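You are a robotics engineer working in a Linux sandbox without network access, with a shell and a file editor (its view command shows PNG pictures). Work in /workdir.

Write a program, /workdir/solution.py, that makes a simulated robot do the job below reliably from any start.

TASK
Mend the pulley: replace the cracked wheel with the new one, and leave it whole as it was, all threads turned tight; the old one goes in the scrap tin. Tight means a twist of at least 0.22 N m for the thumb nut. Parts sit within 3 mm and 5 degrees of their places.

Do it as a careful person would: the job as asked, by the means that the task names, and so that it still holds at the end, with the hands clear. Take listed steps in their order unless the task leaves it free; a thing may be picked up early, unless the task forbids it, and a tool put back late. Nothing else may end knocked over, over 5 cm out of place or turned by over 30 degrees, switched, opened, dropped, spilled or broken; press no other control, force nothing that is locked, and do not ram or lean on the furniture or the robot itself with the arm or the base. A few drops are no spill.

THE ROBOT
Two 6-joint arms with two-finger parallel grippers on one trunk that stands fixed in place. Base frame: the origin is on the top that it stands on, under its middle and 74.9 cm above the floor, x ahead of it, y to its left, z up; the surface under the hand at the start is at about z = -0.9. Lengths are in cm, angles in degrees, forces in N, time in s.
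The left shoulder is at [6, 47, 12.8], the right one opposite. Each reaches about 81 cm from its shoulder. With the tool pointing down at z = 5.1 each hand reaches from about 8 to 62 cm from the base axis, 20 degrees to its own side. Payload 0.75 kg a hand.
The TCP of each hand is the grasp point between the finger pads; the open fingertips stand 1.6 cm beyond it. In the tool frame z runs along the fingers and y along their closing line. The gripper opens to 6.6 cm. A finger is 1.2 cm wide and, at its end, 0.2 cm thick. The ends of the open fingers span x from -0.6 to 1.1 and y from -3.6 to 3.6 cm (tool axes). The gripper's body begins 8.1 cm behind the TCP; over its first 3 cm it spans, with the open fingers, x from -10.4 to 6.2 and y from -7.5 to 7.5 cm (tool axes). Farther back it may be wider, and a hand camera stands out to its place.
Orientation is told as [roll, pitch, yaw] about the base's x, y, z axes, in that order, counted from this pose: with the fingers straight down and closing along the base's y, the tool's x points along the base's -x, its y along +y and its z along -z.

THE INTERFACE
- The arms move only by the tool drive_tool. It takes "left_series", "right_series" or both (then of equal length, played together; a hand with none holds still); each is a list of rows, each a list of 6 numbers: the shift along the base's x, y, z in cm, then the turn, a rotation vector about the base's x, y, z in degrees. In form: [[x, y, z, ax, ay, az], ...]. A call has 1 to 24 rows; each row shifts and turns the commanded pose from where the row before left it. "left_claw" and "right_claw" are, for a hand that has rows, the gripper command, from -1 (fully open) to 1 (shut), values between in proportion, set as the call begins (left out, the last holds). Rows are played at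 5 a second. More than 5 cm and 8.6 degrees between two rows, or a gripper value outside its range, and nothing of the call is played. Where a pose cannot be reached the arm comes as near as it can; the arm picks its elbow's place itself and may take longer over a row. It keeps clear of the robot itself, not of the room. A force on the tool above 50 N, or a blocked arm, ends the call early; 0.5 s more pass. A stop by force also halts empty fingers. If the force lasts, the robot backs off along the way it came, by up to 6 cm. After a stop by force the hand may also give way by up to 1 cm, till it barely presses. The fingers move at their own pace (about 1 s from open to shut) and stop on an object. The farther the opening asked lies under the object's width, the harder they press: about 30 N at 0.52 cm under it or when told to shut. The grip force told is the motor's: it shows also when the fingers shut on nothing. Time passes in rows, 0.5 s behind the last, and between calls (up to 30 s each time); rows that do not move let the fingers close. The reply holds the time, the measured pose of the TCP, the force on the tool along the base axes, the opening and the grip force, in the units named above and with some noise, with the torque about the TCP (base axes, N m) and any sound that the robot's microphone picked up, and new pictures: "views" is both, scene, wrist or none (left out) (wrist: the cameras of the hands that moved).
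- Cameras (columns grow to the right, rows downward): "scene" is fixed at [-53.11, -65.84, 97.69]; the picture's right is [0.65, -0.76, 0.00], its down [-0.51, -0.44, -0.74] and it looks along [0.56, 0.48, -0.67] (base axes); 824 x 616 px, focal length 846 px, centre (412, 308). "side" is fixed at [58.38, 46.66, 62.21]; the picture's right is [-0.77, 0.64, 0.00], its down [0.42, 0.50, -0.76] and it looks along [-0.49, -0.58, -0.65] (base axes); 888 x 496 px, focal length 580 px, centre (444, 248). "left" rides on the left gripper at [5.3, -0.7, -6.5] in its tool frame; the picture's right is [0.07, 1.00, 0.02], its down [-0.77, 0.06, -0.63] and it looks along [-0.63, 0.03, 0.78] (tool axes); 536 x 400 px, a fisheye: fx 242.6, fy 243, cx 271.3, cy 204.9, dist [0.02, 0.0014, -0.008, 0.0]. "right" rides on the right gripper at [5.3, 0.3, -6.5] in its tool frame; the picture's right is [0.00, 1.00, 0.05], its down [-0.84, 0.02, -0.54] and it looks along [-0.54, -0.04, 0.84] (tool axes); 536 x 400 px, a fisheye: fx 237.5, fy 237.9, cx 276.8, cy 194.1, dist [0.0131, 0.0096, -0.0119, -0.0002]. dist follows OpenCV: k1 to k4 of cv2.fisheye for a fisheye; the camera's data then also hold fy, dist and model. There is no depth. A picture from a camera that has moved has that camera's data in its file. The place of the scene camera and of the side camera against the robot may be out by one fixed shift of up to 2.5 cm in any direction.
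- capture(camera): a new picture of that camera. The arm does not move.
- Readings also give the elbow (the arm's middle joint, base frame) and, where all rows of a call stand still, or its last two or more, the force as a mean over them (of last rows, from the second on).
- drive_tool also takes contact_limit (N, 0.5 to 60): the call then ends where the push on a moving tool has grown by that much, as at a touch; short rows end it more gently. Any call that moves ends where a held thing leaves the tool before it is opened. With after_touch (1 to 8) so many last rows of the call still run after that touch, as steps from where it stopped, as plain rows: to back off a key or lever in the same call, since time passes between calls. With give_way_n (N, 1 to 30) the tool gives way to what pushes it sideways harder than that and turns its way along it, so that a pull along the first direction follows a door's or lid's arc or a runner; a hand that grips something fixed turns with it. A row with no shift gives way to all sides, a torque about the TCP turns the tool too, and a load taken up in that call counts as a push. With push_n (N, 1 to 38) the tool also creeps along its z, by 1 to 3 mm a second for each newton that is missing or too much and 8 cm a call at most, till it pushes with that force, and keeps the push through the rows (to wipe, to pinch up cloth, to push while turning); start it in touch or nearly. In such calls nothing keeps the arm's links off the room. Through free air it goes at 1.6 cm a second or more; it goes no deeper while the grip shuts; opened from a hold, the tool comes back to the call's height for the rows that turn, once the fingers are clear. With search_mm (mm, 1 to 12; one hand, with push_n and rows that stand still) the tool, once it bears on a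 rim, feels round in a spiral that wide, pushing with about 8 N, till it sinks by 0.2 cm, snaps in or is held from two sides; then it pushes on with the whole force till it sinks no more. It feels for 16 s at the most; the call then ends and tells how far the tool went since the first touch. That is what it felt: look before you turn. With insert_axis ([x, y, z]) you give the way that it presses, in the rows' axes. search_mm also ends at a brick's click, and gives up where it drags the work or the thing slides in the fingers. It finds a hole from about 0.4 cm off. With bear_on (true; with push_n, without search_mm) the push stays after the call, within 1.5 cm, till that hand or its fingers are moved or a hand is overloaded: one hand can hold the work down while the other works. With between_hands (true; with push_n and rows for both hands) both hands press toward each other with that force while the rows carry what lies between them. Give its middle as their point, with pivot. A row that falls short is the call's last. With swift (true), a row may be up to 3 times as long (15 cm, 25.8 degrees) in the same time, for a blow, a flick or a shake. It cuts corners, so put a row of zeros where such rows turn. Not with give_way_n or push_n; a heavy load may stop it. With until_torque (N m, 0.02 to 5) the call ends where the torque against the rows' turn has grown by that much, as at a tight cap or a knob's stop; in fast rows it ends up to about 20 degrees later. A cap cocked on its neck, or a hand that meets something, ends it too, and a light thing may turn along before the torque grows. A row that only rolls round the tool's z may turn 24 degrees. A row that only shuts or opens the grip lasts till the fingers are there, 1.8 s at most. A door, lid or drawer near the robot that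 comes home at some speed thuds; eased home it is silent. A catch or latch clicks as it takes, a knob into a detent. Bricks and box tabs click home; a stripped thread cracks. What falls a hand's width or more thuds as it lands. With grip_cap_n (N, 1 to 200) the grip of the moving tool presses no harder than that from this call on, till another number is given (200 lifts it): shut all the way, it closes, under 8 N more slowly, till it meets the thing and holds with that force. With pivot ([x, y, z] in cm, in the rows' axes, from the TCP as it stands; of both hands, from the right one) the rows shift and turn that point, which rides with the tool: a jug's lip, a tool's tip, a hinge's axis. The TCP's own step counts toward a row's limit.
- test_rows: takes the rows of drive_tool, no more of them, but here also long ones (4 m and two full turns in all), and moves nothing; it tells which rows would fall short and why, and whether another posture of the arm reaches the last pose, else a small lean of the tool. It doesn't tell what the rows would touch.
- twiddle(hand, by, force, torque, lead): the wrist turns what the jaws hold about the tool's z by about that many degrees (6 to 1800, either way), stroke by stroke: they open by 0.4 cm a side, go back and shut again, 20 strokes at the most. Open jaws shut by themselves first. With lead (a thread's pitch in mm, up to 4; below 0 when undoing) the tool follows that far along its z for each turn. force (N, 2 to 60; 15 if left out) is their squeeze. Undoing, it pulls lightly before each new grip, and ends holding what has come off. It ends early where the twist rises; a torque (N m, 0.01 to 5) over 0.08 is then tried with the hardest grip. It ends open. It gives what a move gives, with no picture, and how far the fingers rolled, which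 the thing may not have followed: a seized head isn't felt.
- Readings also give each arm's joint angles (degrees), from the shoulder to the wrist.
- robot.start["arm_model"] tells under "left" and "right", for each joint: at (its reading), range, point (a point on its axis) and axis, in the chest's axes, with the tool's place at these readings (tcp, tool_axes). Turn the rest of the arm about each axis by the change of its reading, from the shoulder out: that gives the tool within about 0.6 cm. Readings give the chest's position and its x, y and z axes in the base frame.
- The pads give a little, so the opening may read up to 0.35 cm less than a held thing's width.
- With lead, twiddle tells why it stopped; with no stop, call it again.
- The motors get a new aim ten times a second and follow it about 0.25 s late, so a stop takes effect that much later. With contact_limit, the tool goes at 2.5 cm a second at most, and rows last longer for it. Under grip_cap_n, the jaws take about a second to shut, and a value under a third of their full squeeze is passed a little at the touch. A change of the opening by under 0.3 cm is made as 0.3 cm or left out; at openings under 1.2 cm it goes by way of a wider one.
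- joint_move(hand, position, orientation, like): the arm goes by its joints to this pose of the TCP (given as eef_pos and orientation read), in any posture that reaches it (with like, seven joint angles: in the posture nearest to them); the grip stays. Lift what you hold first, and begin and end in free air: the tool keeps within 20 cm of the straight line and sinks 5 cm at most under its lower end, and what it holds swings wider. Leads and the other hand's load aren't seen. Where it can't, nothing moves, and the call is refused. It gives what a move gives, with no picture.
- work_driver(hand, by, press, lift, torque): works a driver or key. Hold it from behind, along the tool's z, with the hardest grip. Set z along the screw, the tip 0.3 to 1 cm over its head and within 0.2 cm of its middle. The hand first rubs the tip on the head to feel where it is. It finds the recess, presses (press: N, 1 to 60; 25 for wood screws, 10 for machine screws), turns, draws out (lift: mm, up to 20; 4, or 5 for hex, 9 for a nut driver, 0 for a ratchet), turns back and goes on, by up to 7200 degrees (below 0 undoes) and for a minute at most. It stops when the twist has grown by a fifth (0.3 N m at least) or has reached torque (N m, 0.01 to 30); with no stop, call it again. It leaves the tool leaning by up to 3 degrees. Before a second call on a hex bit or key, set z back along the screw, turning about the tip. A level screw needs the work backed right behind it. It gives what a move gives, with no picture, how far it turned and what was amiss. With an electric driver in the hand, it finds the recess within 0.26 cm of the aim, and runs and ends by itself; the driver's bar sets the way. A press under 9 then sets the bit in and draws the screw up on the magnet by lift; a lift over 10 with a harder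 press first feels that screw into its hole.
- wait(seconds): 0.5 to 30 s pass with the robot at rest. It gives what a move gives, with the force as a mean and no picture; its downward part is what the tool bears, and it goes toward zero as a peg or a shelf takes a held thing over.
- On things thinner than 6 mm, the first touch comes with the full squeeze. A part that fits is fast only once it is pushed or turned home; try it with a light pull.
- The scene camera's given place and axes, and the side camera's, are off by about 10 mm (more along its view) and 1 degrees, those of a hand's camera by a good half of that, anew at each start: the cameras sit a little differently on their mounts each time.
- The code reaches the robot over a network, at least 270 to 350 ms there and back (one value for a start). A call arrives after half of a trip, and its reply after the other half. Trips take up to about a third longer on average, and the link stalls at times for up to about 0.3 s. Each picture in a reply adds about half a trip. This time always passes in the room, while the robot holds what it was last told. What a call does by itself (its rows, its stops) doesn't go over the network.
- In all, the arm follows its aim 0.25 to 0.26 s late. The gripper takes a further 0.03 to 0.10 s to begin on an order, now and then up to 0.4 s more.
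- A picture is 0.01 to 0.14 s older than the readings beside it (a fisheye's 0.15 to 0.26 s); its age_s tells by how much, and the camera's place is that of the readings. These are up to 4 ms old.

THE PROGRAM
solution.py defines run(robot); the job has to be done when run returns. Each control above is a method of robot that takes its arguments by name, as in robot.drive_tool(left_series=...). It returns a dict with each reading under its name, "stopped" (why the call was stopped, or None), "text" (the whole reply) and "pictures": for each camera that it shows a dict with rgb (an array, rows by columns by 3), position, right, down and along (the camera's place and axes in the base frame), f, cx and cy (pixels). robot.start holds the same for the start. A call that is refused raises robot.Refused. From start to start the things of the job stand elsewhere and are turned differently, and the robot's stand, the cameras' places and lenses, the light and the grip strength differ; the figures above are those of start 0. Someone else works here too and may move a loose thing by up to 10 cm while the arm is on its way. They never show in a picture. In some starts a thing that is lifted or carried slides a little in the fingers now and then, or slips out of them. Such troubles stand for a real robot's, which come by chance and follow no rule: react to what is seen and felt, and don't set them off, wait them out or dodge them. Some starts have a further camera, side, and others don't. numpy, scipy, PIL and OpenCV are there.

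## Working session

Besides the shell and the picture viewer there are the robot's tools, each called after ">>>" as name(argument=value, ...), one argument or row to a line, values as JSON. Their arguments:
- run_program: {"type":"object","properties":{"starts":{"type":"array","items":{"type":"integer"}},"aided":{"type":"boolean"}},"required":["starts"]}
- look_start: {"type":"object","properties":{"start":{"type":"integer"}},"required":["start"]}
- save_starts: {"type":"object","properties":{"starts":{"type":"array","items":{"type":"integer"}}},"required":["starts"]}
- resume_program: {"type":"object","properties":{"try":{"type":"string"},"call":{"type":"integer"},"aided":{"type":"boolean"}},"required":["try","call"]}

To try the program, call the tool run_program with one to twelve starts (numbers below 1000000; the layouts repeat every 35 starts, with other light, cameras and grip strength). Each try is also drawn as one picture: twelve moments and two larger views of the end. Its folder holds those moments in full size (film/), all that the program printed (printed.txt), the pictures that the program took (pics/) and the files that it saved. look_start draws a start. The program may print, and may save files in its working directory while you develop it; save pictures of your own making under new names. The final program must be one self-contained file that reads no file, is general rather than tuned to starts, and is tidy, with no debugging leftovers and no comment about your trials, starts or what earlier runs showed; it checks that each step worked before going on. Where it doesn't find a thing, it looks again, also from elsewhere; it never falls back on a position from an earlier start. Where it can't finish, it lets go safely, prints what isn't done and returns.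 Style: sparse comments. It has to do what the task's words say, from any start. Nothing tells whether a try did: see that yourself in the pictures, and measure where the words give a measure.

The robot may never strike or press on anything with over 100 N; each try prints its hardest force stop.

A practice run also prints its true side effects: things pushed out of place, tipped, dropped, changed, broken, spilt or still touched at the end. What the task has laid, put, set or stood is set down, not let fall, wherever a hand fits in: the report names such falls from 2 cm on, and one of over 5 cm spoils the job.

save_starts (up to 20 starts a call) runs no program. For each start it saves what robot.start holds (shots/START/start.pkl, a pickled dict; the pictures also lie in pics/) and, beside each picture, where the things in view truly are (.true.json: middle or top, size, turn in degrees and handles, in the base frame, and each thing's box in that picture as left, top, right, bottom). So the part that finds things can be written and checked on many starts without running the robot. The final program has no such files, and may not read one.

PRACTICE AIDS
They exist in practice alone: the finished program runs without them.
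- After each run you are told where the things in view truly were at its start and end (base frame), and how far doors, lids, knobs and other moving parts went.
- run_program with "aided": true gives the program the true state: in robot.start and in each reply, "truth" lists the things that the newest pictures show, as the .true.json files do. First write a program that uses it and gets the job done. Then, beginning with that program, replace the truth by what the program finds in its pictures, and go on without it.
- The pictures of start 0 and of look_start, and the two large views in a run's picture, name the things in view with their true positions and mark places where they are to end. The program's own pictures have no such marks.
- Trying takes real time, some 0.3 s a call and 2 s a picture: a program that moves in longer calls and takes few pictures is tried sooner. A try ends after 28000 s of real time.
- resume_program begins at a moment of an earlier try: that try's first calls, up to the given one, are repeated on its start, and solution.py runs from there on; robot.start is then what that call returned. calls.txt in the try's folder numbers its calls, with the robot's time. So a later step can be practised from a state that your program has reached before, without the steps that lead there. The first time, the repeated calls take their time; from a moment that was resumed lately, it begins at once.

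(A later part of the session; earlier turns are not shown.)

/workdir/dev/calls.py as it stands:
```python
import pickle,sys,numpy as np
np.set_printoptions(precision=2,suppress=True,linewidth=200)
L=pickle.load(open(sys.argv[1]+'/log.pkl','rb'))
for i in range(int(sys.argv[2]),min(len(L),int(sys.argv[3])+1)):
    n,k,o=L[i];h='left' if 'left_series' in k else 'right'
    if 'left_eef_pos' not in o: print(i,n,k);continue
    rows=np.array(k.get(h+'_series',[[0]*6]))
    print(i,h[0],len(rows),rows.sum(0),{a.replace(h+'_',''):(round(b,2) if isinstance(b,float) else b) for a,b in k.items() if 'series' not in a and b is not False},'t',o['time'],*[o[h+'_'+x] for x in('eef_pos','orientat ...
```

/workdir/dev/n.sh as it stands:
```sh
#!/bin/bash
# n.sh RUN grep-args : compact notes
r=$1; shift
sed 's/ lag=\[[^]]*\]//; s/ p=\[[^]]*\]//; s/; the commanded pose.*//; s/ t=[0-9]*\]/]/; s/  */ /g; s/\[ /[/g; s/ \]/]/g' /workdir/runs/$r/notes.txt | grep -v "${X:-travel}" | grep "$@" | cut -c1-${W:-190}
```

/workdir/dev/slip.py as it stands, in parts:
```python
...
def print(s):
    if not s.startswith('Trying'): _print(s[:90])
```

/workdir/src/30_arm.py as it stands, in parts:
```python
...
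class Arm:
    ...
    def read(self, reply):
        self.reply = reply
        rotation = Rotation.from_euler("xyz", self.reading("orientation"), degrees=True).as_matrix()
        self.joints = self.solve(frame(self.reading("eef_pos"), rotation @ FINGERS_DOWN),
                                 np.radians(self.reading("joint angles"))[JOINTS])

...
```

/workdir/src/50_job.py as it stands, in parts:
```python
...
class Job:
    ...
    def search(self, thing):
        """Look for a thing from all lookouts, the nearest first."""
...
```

>>> run_program(
  starts=[280,281,282,283,284,285,286,287,288,289,290,291],
)

```text
start 280: the program ran to its end; ended at 1328 s after 735 calls; force stops 0; side effects: none; picture: runs/029_start280/film.png
truly, at the start (base frame, cm): wheel middle [18.5, 4.8, 3.9], turned -97.0 degrees; wheel middle [2.1, -14.7, -0.2], turned -59.0 degrees; pulley strap middle [18.0, 0.2, 5.4], turned -97.0 degrees; thumb nut middle [18.5, 4.8, 6.8], turned -97.0 degrees; thumb nut middle [17.4, -4.3, 6.8], turned -97.0 degrees; cracked wheel middle [17.4, -4.3, 3.9], turned -97.0 degrees; scrap tin top [14.3, -25.1, -0.6], turned -7.0 degrees; leaflet middle [45.5, 0.9, 12.6], turned -109.0 degrees; scrap tin middle [14.3, -25.1, 0.4], turned -7.0 degrees
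truly, at the end (base frame, cm): wheel middle [18.5, 4.8, 3.9], turned -97.0 degrees; wheel middle [17.5, -4.3, 3.9], turned 47.0 degrees; pulley strap middle [18.0, 0.2, 5.4], turned -96.0 degrees; thumb nut middle [18.5, 4.8, 6.8], turned 147.0 degrees; thumb nut middle [17.4, -4.3, 6.8], turned 44.0 degrees; cracked wheel middle [14.4, -25.3, 0.2], turned -127.0 degrees; scrap tin top [14.3, -25.0, -0.6], turned -7.0 degrees; scrap tin middle [14.3, -25.0, 0.4], turned -7.0 degrees; leaflet middle [45.5, 0.9, 12.6], turned -109.0 degrees
Trying again: the new wheel is not seen under the hand
Trying again: stopped in row 8 (left hand): the held thing left the tool; the commanded pose is now the measured one
Trying again: stopped in row 8 (right hand): the held thing left the tool; the commanded pose is now the measured one
The pulley is mended.

start 281: the program ran to its end; ended at 1041 s after 605 calls; force stops 0; side effects: none; picture: runs/029_start281/film.png
truly, at the start (base frame, cm): wheel middle [17.0, 8.2, 4.1], turned -90.0 degrees; wheel middle [10.5, -11.8, 0.4], turned -64.0 degrees; pulley strap middle [17.0, 4.1, 5.4], turned -90.0 degrees; thumb nut middle [17.0, 8.2, 6.6], turned -90.0 degrees; thumb nut middle [17.0, 0.0, 6.6], turned -90.0 degrees; cracked wheel middle [17.0, 0.0, 4.1], turned -90.0 degrees; scrap tin top [32.5, -26.3, 0.1], turned -66.0 degrees; leaflet middle [48.3, 10.4, 12.8], turned -99.0 degrees; scrap tin middle [32.5, -26.3, 1.1], turned -66.0 degrees
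truly, at the end (base frame, cm): wheel middle [17.0, 8.2, 4.1], turned -90.0 degrees; wheel middle [17.0, 0.0, 4.1], turned -44.0 degrees; pulley strap middle [16.9, 4.2, 5.4], turned -90.0 degrees; thumb nut middle [17.0, 8.2, 6.6], turned -76.0 degrees; thumb nut middle [17.0, 0.0, 6.6], turned -50.0 degrees; cracked wheel middle [31.7, -26.8, 0.8], turned -126.0 degrees; scrap tin top [32.6, -26.2, 0.1], turned -66.0 degrees; scrap tin middle [32.6, -26.2, 1.1], turned -66.0 degrees; leaflet middle [48.3, 10.4, 12.8], turned -99.0 degrees
The pulley is mended.

start 282: the program ran to its end; ended at 1083 s after 652 calls; force stops 0; side effects: none; picture: runs/029_start282/film.png
truly, at the start (base frame, cm): wheel middle [14.6, 12.0, 4.4], turned -84.0 degrees; wheel middle [5.5, -14.9, 0.2], turned 8.0 degrees; pulley strap middle [15.1, 7.3, 5.9], turned -84.0 degrees; thumb nut middle [14.6, 12.0, 7.3], turned -84.0 degrees; thumb nut middle [15.6, 2.6, 7.3], turned -84.0 degrees; cracked wheel middle [15.6, 2.6, 4.4], turned -84.0 degrees; scrap tin top [21.1, -17.2, -0.2], turned -115.0 degrees; leaflet middle [40.6, 0.8, 11.7], turned -78.0 degrees; scrap tin middle [21.1, -17.2, 0.8], turned -115.0 degrees
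truly, at the end (base frame, cm): wheel middle [14.6, 12.0, 4.4], turned -84.0 degrees; wheel middle [15.7, 2.6, 4.4], turned 35.0 degrees; pulley strap middle [15.1, 7.3, 5.9], turned -83.0 degrees; thumb nut middle [14.6, 12.0, 7.3], turned 95.0 degrees; thumb nut middle [15.6, 2.6, 7.3], turned -38.0 degrees; cracked wheel middle [21.3, -17.6, 0.6], turned -175.0 degrees; scrap tin top [21.1, -17.2, -0.2], turned -115.0 degrees; scrap tin middle [21.1, -17.2, 0.8], turned -115.0 degrees; leaflet middle [40.6, 0.8, 11.7], turned -78.0 degrees
Trying again: stopped in row 1 (left hand): the held thing left the tool; the commanded pose is now the measured one
Trying again: the fingers missed the nut
Trying again: the fingers missed the nut
The pulley is mended.

start 283: the program ran to its end; ended at 1136 s after 671 calls; force stops 0; side effects: none; picture: runs/029_start283/film.png
truly, at the start (base frame, cm): wheel middle [28.9, -4.0, 0.3], turned -78.0 degrees; wheel middle [15.8, 8.7, 4.1], turned -83.0 degrees; pulley strap middle [15.3, 13.0, 5.5], turned -83.0 degrees; thumb nut middle [14.8, 17.3, 6.8], turned -83.0 degrees; thumb nut middle [15.8, 8.7, 6.8], turned -83.0 degrees; cracked wheel middle [14.8, 17.3, 4.1], turned -83.0 degrees; scrap tin top [31.8, -17.1, -0.1], turned -110.0 degrees; leaflet middle [39.5, 23.6, 12.8], turned -90.0 degrees; scrap tin middle [31.8, -17.1, 0.9], turned -110.0 degrees
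truly, at the end (base frame, cm): wheel middle [14.7, 17.3, 4.1], turned -82.0 degrees; wheel middle [15.8, 8.7, 4.1], turned -83.0 degrees; pulley strap middle [15.2, 12.9, 5.5], turned -83.0 degrees; thumb nut middle [14.8, 17.3, 6.8], turned -26.0 degrees; thumb nut middle [15.8, 8.7, 6.8], turned -13.0 degrees; cracked wheel middle [31.3, -16.8, 0.7], turned -150.0 degrees; scrap tin top [31.8, -17.1, -0.1], turned -110.0 degrees; leaflet middle [39.5, 23.6, 12.8], turned -90.0 degrees; scrap tin middle [31.8, -17.1, 0.9], turned -110.0 degrees
Trying again: the fingers came off the nut
The pulley is mended.

start 284: the program ran to its end; ended at 1218 s after 685 calls; force stops 0; side effects: none; picture: runs/029_start284/film.png
truly, at the start (base frame, cm): wheel middle [8.5, -13.1, 0.5], turned -122.0 degrees; wheel middle [16.6, -0.1, 4.1], turned -88.0 degrees; pulley strap middle [16.5, 4.0, 5.4], turned -88.0 degrees; thumb nut middle [16.4, 8.1, 6.6], turned -88.0 degrees; thumb nut middle [16.6, -0.1, 6.6], turned -88.0 degrees; cracked wheel middle [16.4, 8.1, 4.1], turned -88.0 degrees; scrap tin top [32.5, -24.1, 0.2], turned -85.0 degrees; leaflet middle [39.0, 17.0, 13.2], turned -102.0 degrees; scrap tin middle [32.5, -24.1, 1.1], turned -85.0 degrees
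truly, at the end (base frame, cm): wheel middle [16.4, 8.1, 4.1], turned 63.0 degrees; wheel middle [16.6, -0.1, 4.1], turned -88.0 degrees; pulley strap middle [16.4, 4.1, 5.4], turned -88.0 degrees; thumb nut middle [16.4, 8.1, 6.6], turned -53.0 degrees; thumb nut middle [16.6, -0.1, 6.6], turned -17.0 degrees; cracked wheel middle [32.5, -24.4, 0.9], turned 40.0 degrees; scrap tin top [32.5, -24.0, 0.2], turned -85.0 degrees; scrap tin middle [32.5, -24.0, 1.1], turned -85.0 degrees; leaflet middle [39.0, 17.0, 13.2], turned -102.0 degrees
Trying again: stopped in row 6 (left hand): the held thing left the tool; the commanded pose is now the measured one
The pulley is mended.

start 285: the program ran to its end; ended at 1172 s after 656 calls; force stops 0; side effects: none; picture: runs/029_start285/film.png
truly, at the start (base frame, cm): wheel middle [8.4, -12.5, -0.2], turned -92.0 degrees; wheel middle [13.7, 5.6, 3.9], turned -85.0 degrees; pulley strap middle [13.4, 10.2, 5.4], turned -85.0 degrees; thumb nut middle [13.0, 14.8, 6.7], turned -85.0 degrees; thumb nut middle [13.7, 5.6, 6.7], turned -85.0 degrees; cracked wheel middle [13.0, 14.8, 3.9], turned -85.0 degrees; scrap tin top [19.8, -15.2, -0.6], turned -75.0 degrees; leaflet middle [42.6, 5.6, 13.1], turned -80.0 degrees; scrap tin middle [19.8, -15.2, 0.3], turned -75.0 degrees
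truly, at the end (base frame, cm): wheel middle [13.0, 14.8, 3.9], turned 156.0 degrees; wheel middle [13.7, 5.6, 3.9], turned -85.0 degrees; pulley strap middle [13.4, 10.1, 5.4], turned -86.0 degrees; thumb nut middle [13.0, 14.8, 6.7], turned -45.0 degrees; thumb nut middle [13.7, 5.6, 6.7], turned -47.0 degrees; cracked wheel middle [19.9, -14.5, 0.2], turned 45.0 degrees; scrap tin top [19.8, -15.1, -0.6], turned -75.0 degrees; scrap tin middle [19.8, -15.1, 0.3], turned -75.0 degrees; leaflet middle [42.6, 5.6, 13.1], turned -80.0 degrees
The pulley is mended.

start 286: the program ran to its end; ended at 1283 s after 735 calls; force stops 0; side effects: none; picture: runs/029_start286/film.png
truly, at the start (base frame, cm): wheel middle [3.8, -14.3, 0.7], turned -138.0 degrees; wheel middle [17.4, -1.0, 4.4], turned -94.0 degrees; pulley strap middle [17.7, 3.2, 5.8], turned -94.0 degrees; thumb nut middle [18.0, 7.4, 7.1], turned -94.0 degrees; thumb nut middle [17.4, -1.0, 7.1], turned -94.0 degrees; cracked wheel middle [18.0, 7.4, 4.4], turned -94.0 degrees; scrap tin top [25.0, -22.1, 0.4], turned 102.0 degrees; leaflet middle [49.3, -8.2, 13.0], turned -103.0 degrees; scrap tin middle [25.0, -22.1, 1.3], turned 102.0 degrees
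truly, at the end (base frame, cm): wheel middle [18.0, 7.4, 4.4], turned 118.0 degrees; wheel middle [17.4, -1.0, 4.4], turned -94.0 degrees; pulley strap middle [17.6, 3.1, 5.8], turned -94.0 degrees; thumb nut middle [18.0, 7.4, 7.1], turned -147.0 degrees; thumb nut middle [17.4, -1.0, 7.1], turned -174.0 degrees; cracked wheel middle [25.3, -21.9, 1.1], turned 12.0 degrees; scrap tin top [25.1, -22.0, 0.4], turned 102.0 degrees; scrap tin middle [25.1, -22.0, 1.3], turned 102.0 degrees; leaflet middle [49.3, -8.2, 13.0], turned -103.0 degrees
The pulley is mended.

start 287: the program ran to its end; ended at 1169 s after 684 calls; force stops 0; side effects: none; picture: runs/029_start287/film.png
truly, at the start (base frame, cm): wheel middle [16.8, 17.4, 4.1], turned -84.0 degrees; wheel middle [18.4, -7.6, 0.2], turned -33.0 degrees; pulley strap middle [17.3, 13.1, 5.6], turned -84.0 degrees; thumb nut middle [16.8, 17.4, 6.9], turned -84.0 degrees; thumb nut middle [17.7, 8.7, 6.9], turned -84.0 degrees; cracked wheel middle [17.7, 8.7, 4.1], turned -84.0 degrees; scrap tin top [26.7, -21.3, -0.2], turned -55.0 degrees; leaflet middle [44.4, 12.0, 12.2], turned -89.0 degrees; scrap tin middle [26.7, -21.3, 0.8], turned -55.0 degrees
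truly, at the end (base frame, cm): wheel middle [16.8, 17.4, 4.1], turned -84.0 degrees; wheel middle [17.7, 8.6, 4.1], turned -19.0 degrees; pulley strap middle [17.3, 13.0, 5.6], turned -84.0 degrees; thumb nut middle [16.8, 17.4, 6.9], turned 16.0 degrees; thumb nut middle [17.7, 8.7, 6.9], turned -126.0 degrees; cracked wheel middle [27.1, -20.5, 0.6], turned 37.0 degrees; scrap tin top [26.7, -21.2, -0.2], turned -55.0 degrees; scrap tin middle [26.7, -21.2, 0.8], turned -55.0 degrees; leaflet middle [44.4, 12.0, 12.2], turned -89.0 degrees
Trying again: the cracked wheel is not seen under the hand
Trying again: stopped in row 7 (left hand): the held thing left the tool; the commanded pose is now the measured one
The pulley is mended.

start 288: the program ran to its end; ended at 948 s after 556 calls; force stops 0; side effects: none; picture: runs/029_start288/film.png
truly, at the start (base frame, cm): wheel middle [13.5, 12.8, 4.7], turned -84.0 degrees; wheel middle [16.1, -21.0, 0.6], turned 107.0 degrees; pulley strap middle [14.0, 8.3, 6.2], turned -84.0 degrees; thumb nut middle [13.5, 12.8, 7.5], turned -84.0 degrees; thumb nut middle [14.5, 3.7, 7.5], turned -84.0 degrees; cracked wheel middle [14.5, 3.7, 4.7], turned -84.0 degrees; scrap tin top [1.6, -25.8, 0.2], turned 90.0 degrees; leaflet middle [46.0, 2.4, 12.7], turned -100.0 degrees; scrap tin middle [1.6, -25.8, 1.2], turned 90.0 degrees
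truly, at the end (base frame, cm): wheel middle [13.5, 12.8, 4.7], turned -84.0 degrees; wheel middle [14.5, 3.7, 4.7], turned 133.0 degrees; pulley strap middle [13.9, 8.2, 6.2], turned -84.0 degrees; thumb nut middle [13.5, 12.8, 7.5], turned -11.0 degrees; thumb nut middle [14.5, 3.7, 7.5], turned 2.0 degrees; cracked wheel middle [1.5, -25.7, 1.0], turned -30.0 degrees; scrap tin top [1.6, -25.7, 0.2], turned 90.0 degrees; scrap tin middle [1.6, -25.7, 1.2], turned 90.0 degrees; leaflet middle [46.0, 2.4, 12.7], turned -100.0 degrees
The pulley is mended.

start 289: the program ran to its end; ended at 1206 s after 681 calls; force stops 0; side effects: none; picture: runs/029_start289/film.png
truly, at the start (base frame, cm): wheel middle [16.1, 15.4, 3.9], turned -88.0 degrees; wheel middle [11.1, -11.3, 0.2], turned 53.0 degrees; pulley strap middle [16.3, 11.3, 5.2], turned -88.0 degrees; thumb nut middle [16.1, 15.4, 6.4], turned -88.0 degrees; thumb nut middle [16.4, 7.2, 6.4], turned -88.0 degrees; cracked wheel middle [16.4, 7.2, 3.9], turned -88.0 degrees; scrap tin top [28.3, -11.7, -0.1], turned -78.0 degrees; leaflet middle [41.0, 21.6, 12.6], turned -100.0 degrees; scrap tin middle [28.3, -11.7, 0.9], turned -78.0 degrees
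truly, at the end (base frame, cm): wheel middle [16.1, 15.4, 3.9], turned -88.0 degrees; wheel middle [16.4, 7.2, 3.9], turned 54.0 degrees; pulley strap middle [16.3, 11.3, 5.2], turned -88.0 degrees; thumb nut middle [16.1, 15.4, 6.4], turned -119.0 degrees; thumb nut middle [16.4, 7.2, 6.4], turned -69.0 degrees; cracked wheel middle [27.7, -11.3, 0.6], turned -107.0 degrees; scrap tin top [28.3, -11.7, -0.1], turned -78.0 degrees; leaflet middle [41.0, 21.6, 12.6], turned -100.0 degrees; scrap tin middle [28.3, -11.7, 0.9], turned -78.0 degrees
The pulley is mended.

start 290: the program ran to its end; ended at 1061 s after 616 calls; force stops 0; side effects: none; picture: runs/029_start290/film.png
truly, at the start (base frame, cm): wheel middle [17.9, 11.0, 4.9], turned -84.0 degrees; wheel middle [33.0, -9.1, 0.7], turned 52.0 degrees; pulley strap middle [18.4, 6.3, 6.5], turned -84.0 degrees; thumb nut middle [17.9, 11.0, 7.9], turned -84.0 degrees; thumb nut middle [18.9, 1.6, 7.9], turned -84.0 degrees; cracked wheel middle [18.9, 1.6, 4.9], turned -84.0 degrees; scrap tin top [19.0, -25.6, 0.2], turned -115.0 degrees; leaflet middle [52.1, 7.2, 13.6], turned -82.0 degrees; scrap tin middle [19.0, -25.6, 1.2], turned -115.0 degrees
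truly, at the end (base frame, cm): wheel middle [17.9, 11.0, 4.9], turned -84.0 degrees; wheel middle [18.9, 1.5, 4.9], turned 107.0 degrees; pulley strap middle [18.3, 6.3, 6.5], turned -85.0 degrees; thumb nut middle [17.9, 11.0, 7.9], turned 62.0 degrees; thumb nut middle [18.9, 1.6, 7.9], turned 64.0 degrees; cracked wheel middle [19.0, -25.8, 1.0], turned -175.0 degrees; scrap tin top [19.0, -25.6, 0.2], turned -115.0 degrees; scrap tin middle [19.0, -25.6, 1.2], turned -115.0 degrees; leaflet middle [52.1, 7.2, 13.6], turned -82.0 degrees
The pulley is mended.

start 291: the program ran to its end; ended at 1053 s after 602 calls; force stops 0; side effects: none; picture: runs/029_start291/film.png
truly, at the start (base frame, cm): wheel middle [18.5, 15.3, 4.4], turned -91.0 degrees; wheel middle [4.9, 12.2, 0.2], turned -154.0 degrees; pulley strap middle [18.5, 10.6, 5.9], turned -91.0 degrees; thumb nut middle [18.5, 15.3, 7.3], turned -91.0 degrees; thumb nut middle [18.4, 5.9, 7.3], turned -91.0 degrees; cracked wheel middle [18.4, 5.9, 4.4], turned -91.0 degrees; scrap tin top [8.0, -22.2, -0.2], turned 38.0 degrees; leaflet middle [44.6, 1.4, 12.0], turned -70.0 degrees; scrap tin middle [8.0, -22.2, 0.7], turned 38.0 degrees
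truly, at the end (base frame, cm): wheel middle [18.5, 15.3, 4.4], turned -91.0 degrees; wheel middle [18.4, 5.9, 4.4], turned -85.0 degrees; pulley strap middle [18.4, 10.6, 5.9], turned -90.0 degrees; thumb nut middle [18.5, 15.3, 7.3], turned 107.0 degrees; thumb nut middle [18.4, 5.9, 7.3], turned 75.0 degrees; cracked wheel middle [8.3, -22.5, 0.6], turned -76.0 degrees; scrap tin top [8.0, -22.2, -0.2], turned 38.0 degrees; scrap tin middle [8.0, -22.2, 0.7], turned 38.0 degrees; leaflet middle [44.6, 1.4, 12.0], turned -70.0 degrees
Trying again: stopped in row 7 (left hand): the held thing left the tool; the commanded pose is now the measured one
The pulley is mended.
```

```bash
cd /workdir && for r in runs/029_*; do echo "${r:14} $(grep twists $r/notes.txt | sed 's/.*twists//; s/  */ /g' | python -c "
import sys
for l in sys.stdin:
    a,b=l.split(']');v=a.replace('[','').split();print(f'n={len(v)} last={v[-1]} d={b.strip()} |',end=' ')")"; done; for s in 280 282 283 284 287 291; do echo == $s; W=170 dev/n.sh 029_start$s -B3 -A3 "TROUBLE" | grep -v "STOPPED\|best_yaw\|stroke_range"; done
```

```text
280 n=5 last=0.46 d=0.10 | n=14 last=0.43 d=0.11 | n=4 last=0.45 d=0.10 | n=1 last=0.45 d=0.11 | 
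281 n=8 last=0.44 d=0.11 | n=4 last=0.47 d=0.10 | n=6 last=0.45 d=0.11 | n=5 last=0.45 d=0.10 | 
282 n=5 last=0.47 d=0.10 | n=1 last=0.42 d=0.12 | n=1 last=0.53 d=0.10 | n=1 last=0.46 d=0.12 | 
283 n=5 last=0.44 d=0.10 | n=10 last=0.45 d=0.15 | n=2 last=0.44 d=0.10 | n=1 last=0.44 d=0.15 | 
284 n=5 last=0.44 d=0.12 | n=1 last=0.49 d=0.13 | n=2 last=0.42 d=0.12 | n=1 last=0.48 d=0.13 | 
285 n=5 last=0.43 d=0.11 | n=2 last=0.42 d=0.13 | n=3 last=0.51 d=0.11 | n=3 last=0.48 d=0.13 | 
286 n=10 last=0.49 d=0.12 | n=1 last=0.53 d=0.12 | n=1 last=0.52 d=0.12 | n=1 last=0.55 d=0.12 | 
287 n=5 last=0.52 d=0.11 | n=1 last=0.52 d=0.09 | n=1 last=0.55 d=0.11 | n=1 last=0.58 d=0.09 | 
288 n=8 last=0.44 d=0.13 | n=1 last=0.45 d=0.15 | n=8 last=0.42 d=0.13 | n=1 last=0.5 d=0.15 | 
289 n=5 last=0.43 d=0.12 | n=1 last=0.44 d=0.08 | n=2 last=0.53 d=0.12 | n=1 last=0.52 d=0.08 | 
290 n=9 last=0.43 d=0.11 | n=11 last=0.45 d=0.13 | n=1 last=0.48 d=0.11 | n=1 last=0.48 d=0.13 | 
291 n=6 last=0.48 d=0.15 | n=1 last=0.44 d=0.15 | n=3 last=0.44 d=0.15 | n=5 last=0.52 d=0.15 | 
== 280
[247] recognise new wheel 1.00 1.00 [2.66 -14.92 -0.84] [2.76 -14.79 -0.84] 0.00
[249] close_on new wheel [0.07] [2.76 -14.79 -0.84] [0.03 -0.02 0. 0. -0. 0.]
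[249] TROUBLE the new wheel is not seen under the hand
[253] recognise new wheel 0.99 1.00 [5.66 -8.59 -0.84] [5.58 -8.45 -0.84] 0.00
--
[318] down [0.03 0. 0.08] roll=2.2 F=[0.0, -0.2, 2.6] Tz=0.02 w=4.79 g=0.1 
[319] shut [0.01 0.1 0.01] 3.28 roll=2.0 F=[-0.6, 0.6, 0.1] Tz=-0.06 w=3.3 g=32.8 
[320] TROUBLE stopped in row 8 (left hand): the held thing left the tool
[326] recognise strap 1.00 0.98 [25.46 21.33 -0.84] [25.39 21.31 -0.84] -49.97
[328] close_on strap [0.9] [25.39 21.31 -0.84] [0. -0.13 -0.06 0. 0. -0.2]
--
[382] down [0.12 -0.04 0.03] roll=-42.3 F=[-0.3, 1.8, 3.4] Tz=-0.04 w=4.6 g=0.1 
[383] shut [0.09 -0.1 -0.] 3.11 roll=-42.2 F=[0.8, 0.6, -0.1] Tz=-0.03 w=3.0 g=32.7 
[384] TROUBLE stopped in row 8 (right hand): the held thing left the tool
[390] recognise thumb nut 1.00 0.80 [27.22 -21.09 -0.84] [27.16 -21.06 -0.84] 0.00
== 282
[63] turn_nut 324.00 [-0.07 -0.02 -0.02] roll=161.3 F=[0.9, -0.4, -1.4] Tz=-0.07 w=3.11 g=32.8 []
[64] pull 0.72 roll=161.8 F=[-0.8, -3.9, -3.3] Tz=0.01 w=3.11 g=32.9 
[66] TROUBLE stopped in row 1 (left hand): the held thing left the tool
[71] bearings 0.90 [-0.01 -0.01 0.01 0.03 -0.06 -0.02]
[71] nut_height 0.92 [0. -0. 0.69] []
[90] shut_on_nut [-0.07 0.07 0.77] roll=-162.1 F=[-1.3, 5.6, 0.2] Tz=-0.1 w=3.11 g=33.0 
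[90] TROUBLE the fingers missed the nut
[95] bearings 0.90 [-0. -0.01 0.04 -0.07 -0.01 -0.02]
[95] nut_height 0.95 [-0.01 -0. 0.73] []
[114] shut_on_nut [0. -0.03 0.79] roll=-162.0 F=[-0.5, 3.8, -0.6] Tz=0.11 w=3.11 g=32.8 
[114] TROUBLE the fingers missed the nut
[119] bearings 0.86 [0.01 0.02 -0.02 0.02 -0.02 0.05]
[119] nut_height 0.93 [-0.02 -0. 0.78] []
== 283
[561] shut_on_nut [-0.01 0.01 -0.18] roll=161.9 F=[-1.2, 0.3, -0.6] Tz=0.03 w=2.81 g=32.9 
[562] turn_nut -4.00 [-0.01 0.01 -0.18] roll=158.5 F=[-1.8, 2.1, 0.3] Tz=0.12 w=2.81 g=33.2 []
[565] turn_nut -320.00 [0.96 -1.38 0.25] roll=-161.7 F=[8.8, -18.9, -6.6] Tz=0.14 w=0.33 g=10.1 []
[565] TROUBLE the fingers came off the nut
[570] bearings 0.88 [0.02 -0.01 0. -0.01 0.02 -0.04]
[570] nut_height 1.00 [-0.01 0. 0.02] []
== 284
[384] down [-0.15 -0.03 0.03] roll=-45.0 F=[0.9, -1.1, 3.0] Tz=0.03 w=4.4 g=0.2 
[385] shut [-0.1 0.01 0.02] 2.92 roll=-45.1 F=[0.8, 0.3, 0.2] Tz=-0.03 w=2.9 g=33.2 
[386] TROUBLE stopped in row 6 (left hand): the held thing left the tool
[392] recognise strap 1.00 1.00 [22.62 31.82 -0.53] [22.57 31.88 -0.54] -88.63
[394] close_on strap [0.94] [22.57 31.88 -0.54] [-0.08 -0.13 -0.03 0. 0. -0.24]
== 287
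[231] recognise cracked wheel 0.99 0.83 [28.78 -1.62 -0.48] [28.78 -1.77 -0.48] 180.00
[233] close_on cracked wheel [0.] [28.78 -1.77 -0.48] [0. 0. 0. 0. 0. 0.]
[233] TROUBLE the cracked wheel is not seen under the hand
[237] recognise cracked wheel 1.00 0.88 [28.38 -8.17 -0.48] [28.35 -8.25 -0.48] 180.00
--
[397] down [0.01 0.1 0.1] roll=-34.1 F=[1.7, -1.0, 3.2] Tz=-0.07 w=4.57 g=0.1 
[398] shut [-0.07 0.12 0.06] 3.12 roll=-33.8 F=[-0.6, 1.7, 0.0] Tz=0.1 w=3.17 g=33.0 
[399] TROUBLE stopped in row 7 (left hand): the held thing left the tool
[405] recognise strap 1.00 0.98 [2.94 17.97 -0.48] [2.96 17.89 -0.48] -129.68
[407] close_on strap [0.98] [2.96 17.89 -0.48] [-0.03 0.22 -0.08 -0. -0. 0.01]
== 291
[167] down [0.05 0.03 0.08] roll=-19.2 F=[0.4, -2.0, 3.7] Tz=0.0 w=4.85 g=0.1 
[168] shut [0.05 0.02 0.04] 3.35 roll=-19.3 F=[-0.7, -0.2, 0.6] Tz=0.0 w=3.38 g=33.1 
[169] TROUBLE stopped in row 7 (left hand): the held thing left the tool
[175] bearings 0.88 [-0. -0.01 -0.01 -0.04 0.04 0.]
[178] close_on strap [0.64] [18.56 10.79 5.19] [0.03 0. 0.03 0. 0. 0.34]
```

View /workdir/runs/029_start282/film.png

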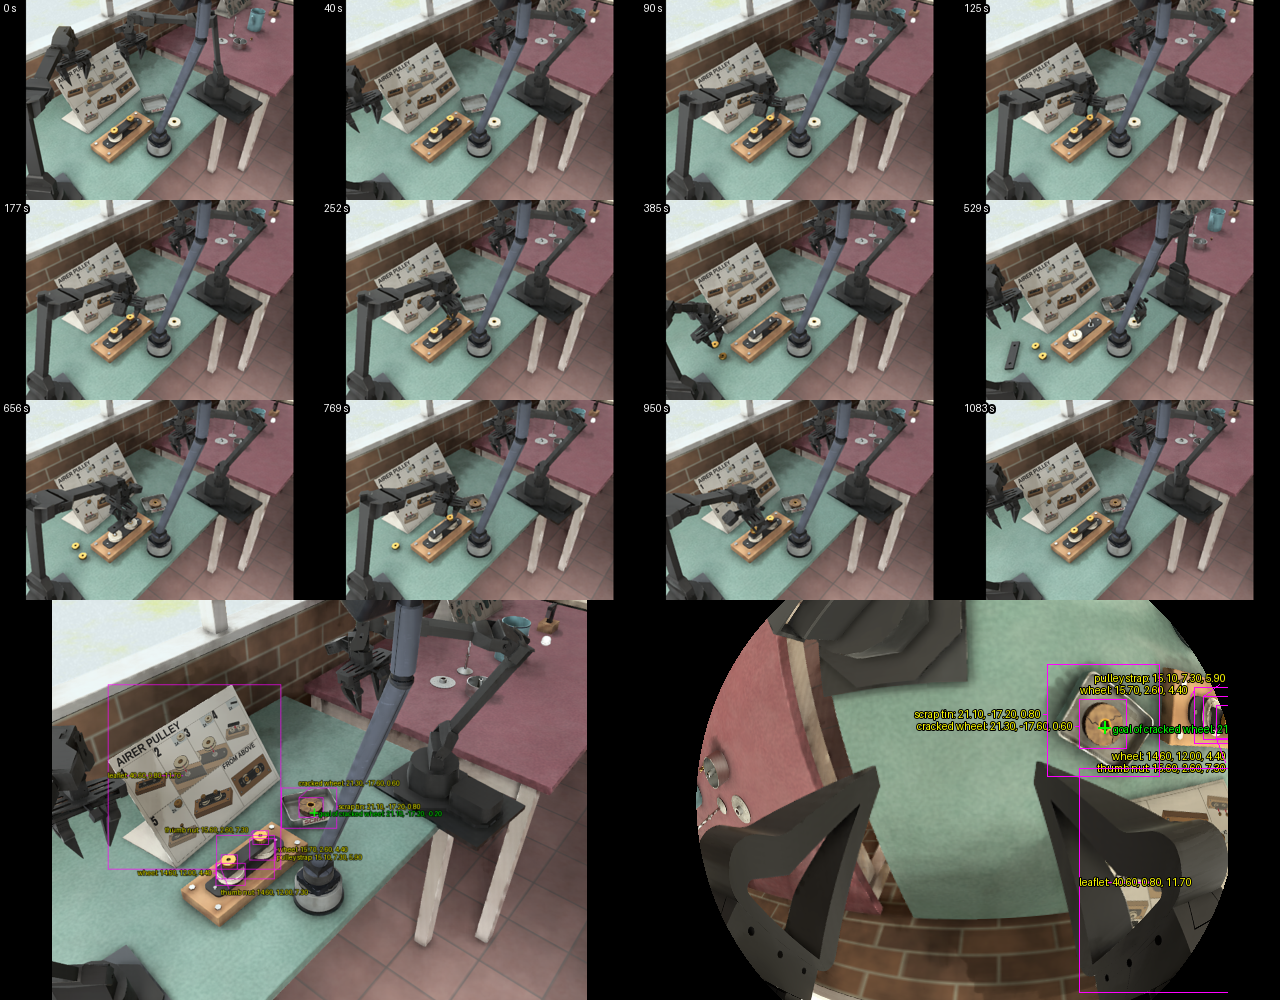

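```bash
cd /workdir && python dev/calls.py runs/029_start282 72 92 | cut -c1-200; W=170 dev/n.sh 029_start282 -A8 "^.119. nut_h"; python dev/calls.py runs/029_start282 120 135 | cut -c1-200
```

```text
72 l 24 [   0.48    0.23   -2.51   14.     -4.11 -322.15] {'swift': True} t 158.6 [16.18, 2.14, 11.8] [-2.8, 1.1, 121.7] [1.7, -11.0, -0.2] [0.13, -0.06, 0.09] 4.69 0.1
73 l 1 [ 0.    0.   -0.    0.05 -0.01 -1.27] {} t 159.6 [16.18, 2.14, 11.8] [-2.8, 1.1, 120.5] [1.7, -8.6, -0.9] [-0.05, -0.03, 0.09] 4.69 0.1
74 l 2 [-0.67 -0.18  0.11 -0.42  0.33 -1.  ] {} t 160.8 [15.73, 2.03, 11.98] [-2.2, 1.2, 119.6] [1.4, -9.9, -0.5] [0.1, -0.02, 0.08] 4.69 0.1
75 l 2 [-0.06 -0.04 -0.4  -0.16  0.09 -0.2 ] {} t 162.0 [15.66, 2.03, 11.71] [-2.1, 1.3, 119.4] [1.4, -10.3, 0.0] [0.08, -0.08, 0.01] 4.69 0.0
76 l 2 [-0.05 -0.05 -0.43 -0.12  0.08 -0.14] {} t 163.3 [15.57, 1.97, 11.3] [-1.8, 1.6, 119.4] [1.9, -8.2, 1.2] [0.11, -0.06, 0.1] 4.69 0.0
77 l 1 [-0.04 -0.02 -0.34  0.    0.04 -0.16] {} t 164.3 [15.53, 1.94, 11.1] [-1.7, 1.8, 118.9] [2.3, -8.0, 0.3] [0.03, 0.06, 0.09] 4.69 0.0
78 l 1 [-0.05 -0.01 -0.36  0.07  0.05 -0.03] {} t 165.3 [15.44, 1.95, 10.78] [-1.7, 1.9, 118.8] [1.9, -7.0, 0.2] [0.05, 0.11, 0.11] 4.69 0.1
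79 l 1 [ 0.03 -0.02 -0.37  0.09  0.07  0.05] {} t 166.3 [15.46, 1.93, 10.6] [-1.6, 2.1, 118.8] [1.3, -5.3, 1.7] [0.05, 0.04, 0.1] 4.69 0.1
80 l 1 [ 0.   -0.01 -0.3  -0.    0.   -0.01] {} t 167.4 [15.47, 1.88, 10.49] [-1.6, 2.3, 118.8] [0.7, -4.3, 1.6] [0.08, 0.08, 0.1] 4.69 0.0
81 l 1 [ 0.   -0.01 -0.3  -0.    0.   -0.01] {} t 168.4 [15.48, 1.87, 10.36] [-1.5, 2.5, 118.7] [0.3, -2.5, 2.4] [0.1, 0.1, 0.05] 4.69 0.1
82 l 1 [ 0.   -0.01 -0.3  -0.    0.   -0.01] {} t 169.5 [15.47, 1.89, 10.16] [-1.5, 2.6, 118.7] [0.0, -1.3, 2.4] [0.07, 0.06, 0.06] 4.69 0.1
83 l 1 [ 0.  -0.  -0.1 -0.   0.  -0. ] {} t 170.5 [15.43, 1.89, 10.08] [-1.5, 2.7, 118.7] [0.1, -1.3, 2.8] [0.07, 0.07, 0.07] 4.69 0.0
84 l 1 [ 0.  -0.  -0.1 -0.   0.  -0. ] {} t 171.5 [15.44, 1.89, 9.99] [-1.5, 2.7, 118.7] [0.8, -1.6, 3.2] [0.08, 0.08, 0.1] 4.69 0.0
85 l 1 [ 0.  -0.  -0.1 -0.   0.  -0. ] {} t 172.6 [15.45, 1.92, 9.91] [-1.5, 2.7, 118.7] [0.6, 0.4, 2.3] [0.07, 0.04, 0.07] 4.69 0.0
86 l 1 [ 0.  -0.  -0.1 -0.   0.  -0. ] {} t 173.6 [15.45, 1.88, 9.83] [-1.4, 2.7, 118.7] [-0.8, -0.5, 3.1] [0.05, 0.07, 0.06] 4.69 0.0
87 l 1 [ 0.  -0.  -0.1 -0.   0.  -0. ] {} t 174.6 [15.44, 1.9, 9.7] [-1.4, 2.7, 118.7] [1.2, -0.6, 3.3] [0.09, 0.06, 0.03] 4.69 0.0
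88 l 1 [ 0.  -0.  -0.1 -0.   0.  -0. ] {} t 175.7 [15.47, 1.92, 9.6] [-1.4, 2.7, 118.7] [0.9, 0.0, 2.7] [0.05, 0.06, 0.04] 4.69 0.1
89 l 1 [-0.  -0.  -0.1 -0.   0.  -0. ] {} t 176.7 [15.46, 1.88, 9.46] [-1.5, 2.7, 118.6] [0.8, 0.4, 2.9] [0.08, 0.09, 0.06] 4.69 0.0
90 l 1 [ 0.22 -0.18  0.75 -0.94 -0.18  0.42] {'claw': 1.0} t 178.2 [15.42, 1.97, 9.54] [-1.5, 2.4, 118.7] [-1.3, 5.6, 0.2] [-0.11, -0.09, -0.1] 3.11 33.0
91 l 1 [ 0.  0.  0.  0.  0. -0.] {'claw': -0.4} t 179.5 [15.45, 1.9, 9.53] [-1.5, 2.6, 118.7] [-0.3, -0.7, 0.3] [0.04, 0.07, 0.0] 4.62 0.0
92 l 5 [ 0.    0.08  5.64 -0.93 -0.22  0.18] {} t 181.3 [15.54, 1.97, 14.4] [-1.6, 2.5, 119.1] [0.3, -1.2, -3.8] [-0.04, -0.05, -0.01] 4.62 0.1
[119] nut_height 0.93 [-0.02 -0. 0.78] []
[135] shut_on_nut [0.04 -0.07 0.51] roll=-162.0 F=[0.9, -6.8, 1.1] Tz=0.03 w=3.11 g=33.2 
[136] turn_nut 324.00 [-0.02 -0.1 0.45] roll=161.6 F=[1.3, -4.7, 0.0] Tz=-0.05 w=3.11 g=33.1 []
[137] pull 1.13 roll=162.0 F=[0.2, -0.6, -4.6] Tz=0.09 w=3.11 g=33.3 
[139] grasp thumb nut 0.87 [-0.16 -0.1 2.2] [-0.26 0.01 2.35] [2.58 -0.21] 0.02
[139] grasp thumb nut 0.82 [-0.26 0.01 2.35] [-0.11 -0. 2.25] [0.03 -0.09] 0.01
[139] lay_down thumb nut [17.49 27.11 1.25 -0.41] 3.72
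[141] grasp thumb nut 0.85 [-0.11 -0. 2.25] [-0.18 -0.01 2.29] [1.52 -0.04] 0.02
[141] grasp thumb nut 0.85 [-0.18 -0.01 2.29] [-0.1 -0.01 2.23] [0.01 -0.1] 0.01
120 l 24 [   0.53    0.28   -1.49   10.38   -3.32 -322.29] {'swift': True} t 232.0 [15.89, 2.26, 11.87] [-2.5, 0.8, 121.1] [1.7, -10.4, 0.5] [0.07, -0.01, 0.09] 4.62 0.1
121 l 1 [ 0.    0.   -0.    0.04 -0.01 -1.27] {} t 233.0 [15.86, 2.27, 11.87] [-2.5, 0.7, 119.8] [0.7, -7.8, -0.2] [-0.08, 0.01, 0.09] 4.62 0.0
122 l 2 [-0.38 -0.3   0.11 -0.49  0.14 -0.69] {} t 234.2 [15.78, 2.32, 11.88] [-2.3, 0.4, 119.6] [-0.2, 0.1, -1.9] [0.08, 0.02, 0.1] 4.62 0.0
123 l 2 [-0.1  -0.22 -0.29 -0.37 -0.   -0.2 ] {} t 235.5 [15.7, 1.93, 11.85] [-1.7, 1.4, 119.4] [0.3, -4.0, 0.0] [0.1, -0.06, 0.08] 4.62 0.0
124 l 2 [-0.08  0.01 -0.47 -0.02 -0.01 -0.14] {} t 236.7 [15.55, 1.85, 11.59] [-1.6, 1.7, 119.2] [1.6, -7.9, 0.4] [0.05, 0.07, 0.09] 4.62 0.0
125 l 1 [-0.03  0.05 -0.48  0.07  0.01 -0.1 ] {} t 237.8 [15.53, 1.9, 11.14] [-1.6, 1.8, 119.1] [1.6, -7.4, 0.5] [0.07, 0.07, 0.07] 4.62 0.1
126 l 1 [-0.05  0.01 -0.34  0.1   0.03 -0.09] {} t 238.8 [15.48, 1.9, 10.99] [-1.6, 1.9, 119.0] [1.0, -2.3, 0.3] [-0.07, 0.04, 0.04] 4.62 0.0
127 l 1 [ 0.    0.01 -0.45  0.12  0.04 -0.01] {} t 239.8 [15.44, 1.9, 10.74] [-1.7, 2.0, 118.9] [1.9, -3.5, 3.1] [0.04, 0.05, 0.04] 4.62 0.0
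128 l 1 [ 0.   -0.01 -0.3  -0.    0.   -0.01] {} t 240.8 [15.41, 1.87, 10.62] [-1.6, 2.2, 118.8] [0.9, -1.8, 2.8] [0.05, 0.06, 0.0] 4.62 0.0
129 l 1 [-0.   -0.01 -0.3  -0.    0.   -0.01] {} t 241.8 [15.43, 1.83, 10.45] [-1.5, 2.4, 118.8] [0.3, -0.8, 3.5] [0.07, 0.1, 0.06] 4.62 0.0
130 l 1 [-0.   -0.01 -0.3  -0.    0.   -0.01] {} t 242.8 [15.41, 1.84, 10.15] [-1.5, 2.4, 118.8] [0.9, -1.0, 2.9] [0.06, 0.09, 0.03] 4.62 0.0
131 l 1 [-0.  -0.  -0.1 -0.   0.  -0. ] {} t 243.9 [15.42, 1.85, 10.05] [-1.5, 2.4, 118.8] [0.2, -0.4, 3.4] [0.06, 0.08, -0.03] 4.62 0.0
132 l 1 [-0.  -0.  -0.1 -0.   0.  -0. ] {} t 244.9 [15.41, 1.83, 9.89] [-1.6, 2.3, 118.8] [0.5, 1.0, 2.7] [0.06, 0.04, 0.01] 4.62 0.0
133 l 1 [-0.  -0.  -0.1 -0.   0.  -0. ] {} t 245.9 [15.42, 1.86, 9.78] [-1.5, 2.4, 118.8] [-0.2, -0.7, 3.5] [0.14, 0.09, 0.01] 4.62 0.3
134 l 1 [-0.  -0.  -0.1 -0.   0.  -0. ] {} t 247.0 [15.42, 1.8, 9.64] [-1.6, 2.3, 118.8] [0.9, -0.3, 2.6] [0.11, 0.03, 0.04] 4.62 0.0
135 l 1 [ 0.22 -0.17  0.75 -0.94 -0.18  0.42] {'claw': 1.0} t 248.6 [15.52, 1.82, 9.65] [-1.5, 2.4, 118.9] [0.9, -6.8, 1.1] [0.15, 0.04, 0.03] 3.11 33.2
```

```bash
cd /workdir && python - <<'E'
import glob,re,numpy as np
F=[];R=[]
for f in sorted(glob.glob('runs/02[2369]*/notes.txt')):
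    prev=''
    for l in open(f):
        m=re.search(r'shut_on_nut \[(.*?)\]',l)
        if m: (F if 'nut_height' in prev else R).append((np.array(m[1].split(),float),f[5:17],l[:6]))
        prev=l
for n,A in(('first',F),('regrip',R)):
    a=np.array([x[0] for x in A]);print(n,len(a),np.percentile(a[:,2],[0,1,10,50,90,99,100]),np.percentile(np.hypot(a[:,0],a[:,1]),[50,90,99,100]).round(2))
    print([(x[1],x[2],x[0][2]) for x in sorted(A,key=lambda x:-abs(x[0][2]))[:8]])
E
```

```text
first 245 [-0.24   -0.19   -0.106   0.      0.12    0.4968  0.79  ] [0.07 0.14 0.19 0.21]
[('029_start282', '[114 t', np.float64(0.79)), ('029_start282', '[90 t=', np.float64(0.77)), ('029_start282', '[135 t', np.float64(0.51)), ('023_start141', '[546 t', np.float64(0.48)), ('029_start290', '[594 t', np.float64(0.46)), ('022_start80/', '[674 t', np.float64(0.39)), ('023_start145', '[665 t', np.float64(-0.24)), ('022_start95/', '[477 t', np.float64(0.23))]
regrip 852 [-0.34 -0.22 -0.11  0.    0.12  0.21  0.32] [0.08 0.16 0.24 0.37]
[('029_start291', '[406 t', np.float64(-0.34)), ('022_start104', '[519 t', np.float64(-0.32)), ('029_start282', '[476 t', np.float64(0.32)), ('023_start142', '[535 t', np.float64(-0.31)), ('022_start98/', '[507 t', np.float64(-0.29)), ('022_start103', '[479 t', np.float64(-0.28)), ('023_start140', '[69 t=', np.float64(0.26)), ('023_start141', '[572 t', np.float64(-0.23))]
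```

```bash
cd /workdir && python dev/calls.py runs/029_start283 561 567 | cut -c1-200; python - <<'E'
import glob,re,numpy as np
n=0
for f in sorted(glob.glob('runs/02[12369]*/notes.txt')):
    L=open(f).read().split('\n')
    for i,l in enumerate(L):
        m=re.search(r'turn_nut (-\d\d\d)\S* \[(.*?)\]',l)
        if m:
            p=np.array(m[2].split(),float)
            if 'bearings' in L[i+1] or 'TROUBLE' in L[i+1]: n+=1
            if np.hypot(*p[:2])>0.4: print(f[5:17],l[:5],p,re.search('roll=\S+',l)[0],re.search('F=.*g=\S+',l)[0],'|',L[i-1][12:50],'|',L[i+1][12:50])
print(n)
E
```

```text
561 l 1 [-0.  0. -0.  0.  0. -0.] {'claw': 1.0} t 971.0 [15.19, 17.27, 7.95] [-2.2, -0.7, 88.5] [-1.2, 0.3, -0.6] [0.15, -0.11, 0.03] 2.81 32.9
562 l 1 [-0.    0.   -0.    0.25 -0.07 -3.99] {} t 972.1 [15.19, 17.27, 7.95] [-2.2, -0.9, 85.1] [-1.8, 2.1, 0.3] [-0.11, 0.02, 0.12] 2.81 33.2
563 l 24 [   0.      0.     -0.04    7.36   -1.96 -117.91] {'until_torque': 0.17} t 977.7 [15.17, 17.24, 7.94] [2.9, -2.8, -32.8] [-0.9, -0.9, 0.8] [-0.26, 0.26, 0.17] 2.81 33.0
564 l 24 [  -0.     -0.     -0.04    7.36   -1.96 -117.92] {'until_torque': 0.17} t 983.7 [15.09, 17.24, 7.88] [2.1, 2.1, -150.4] [-1.4, 1.1, -0.1] [0.12, 0.22, 0.37] 2.77 33.0
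565 l 17 [ -0.     0.    -0.03   5.21  -1.39 -83.52] {'until_torque': 0.17} t 990.3 [16.11, 15.87, 8.26] [-0.8, 4.5, 125.8] [8.8, -18.9, -6.6] [-0.56, -0.03, 0.14] 0.33 10.1
566 l 1 [-0.  0. -0. -0.  0. -0.] {'claw': 0.45} t 991.7 [16.93, 16.36, 8.33] [-1.6, 3.9, 126.4] [12.3, -13.7, -4.7] [-0.56, -0.15, 0.27] 1.74 0.0
567 l 5 [ 0.16 -0.17  5.89 -0.86 -0.54  0.64] {} t 993.5 [15.5, 17.12, 13.28] [-2.1, 1.3, 125.4] [-0.1, -0.8, -4.2] [-0.12, -0.05, 0.01] 1.81 0.1
022_start99/ [463  [ 0.8  -0.17  0.03] roll=-123.2 F=[-0.7, 1.6, 1.8] Tz=-0.38 w=2.91 g=33.0 | STOPPED stopped in row 10 (left hand): | travel left [16.73  6.3  12.89 -2.15] 
022_start99/ [545  [ 0.74 -0.03  0.04] roll=-117.5 F=[1.4, 0.4, 0.0] Tz=-0.82 w=2.93 g=32.7 | STOPPED stopped in row 10 (left hand): | travel left [17.12 15.62 12.89 -2.05] 
023_start144 [520  [ 0.92 -0.35 -0.03] roll=-130.1 F=[-0.3, 0.0, 0.6] Tz=-0.07 w=2.24 g=32.3 | STOPPED stopped in row 12 (left hand): | TROUBLE the fingers came off the nut
029_start283 [565  [ 0.96 -1.38  0.25] roll=-161.7 F=[8.8, -18.9, -6.6] Tz=0.14 w=0.33 g=10.1 | turn_nut -4.00 [-0.01  0.01 -0.18] p=[ | TROUBLE the fingers came off the nut
2<stdin>:10: SyntaxWarning: invalid escape sequence '\S'
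<stdin>:10: SyntaxWarning: invalid escape sequence '\S'
```

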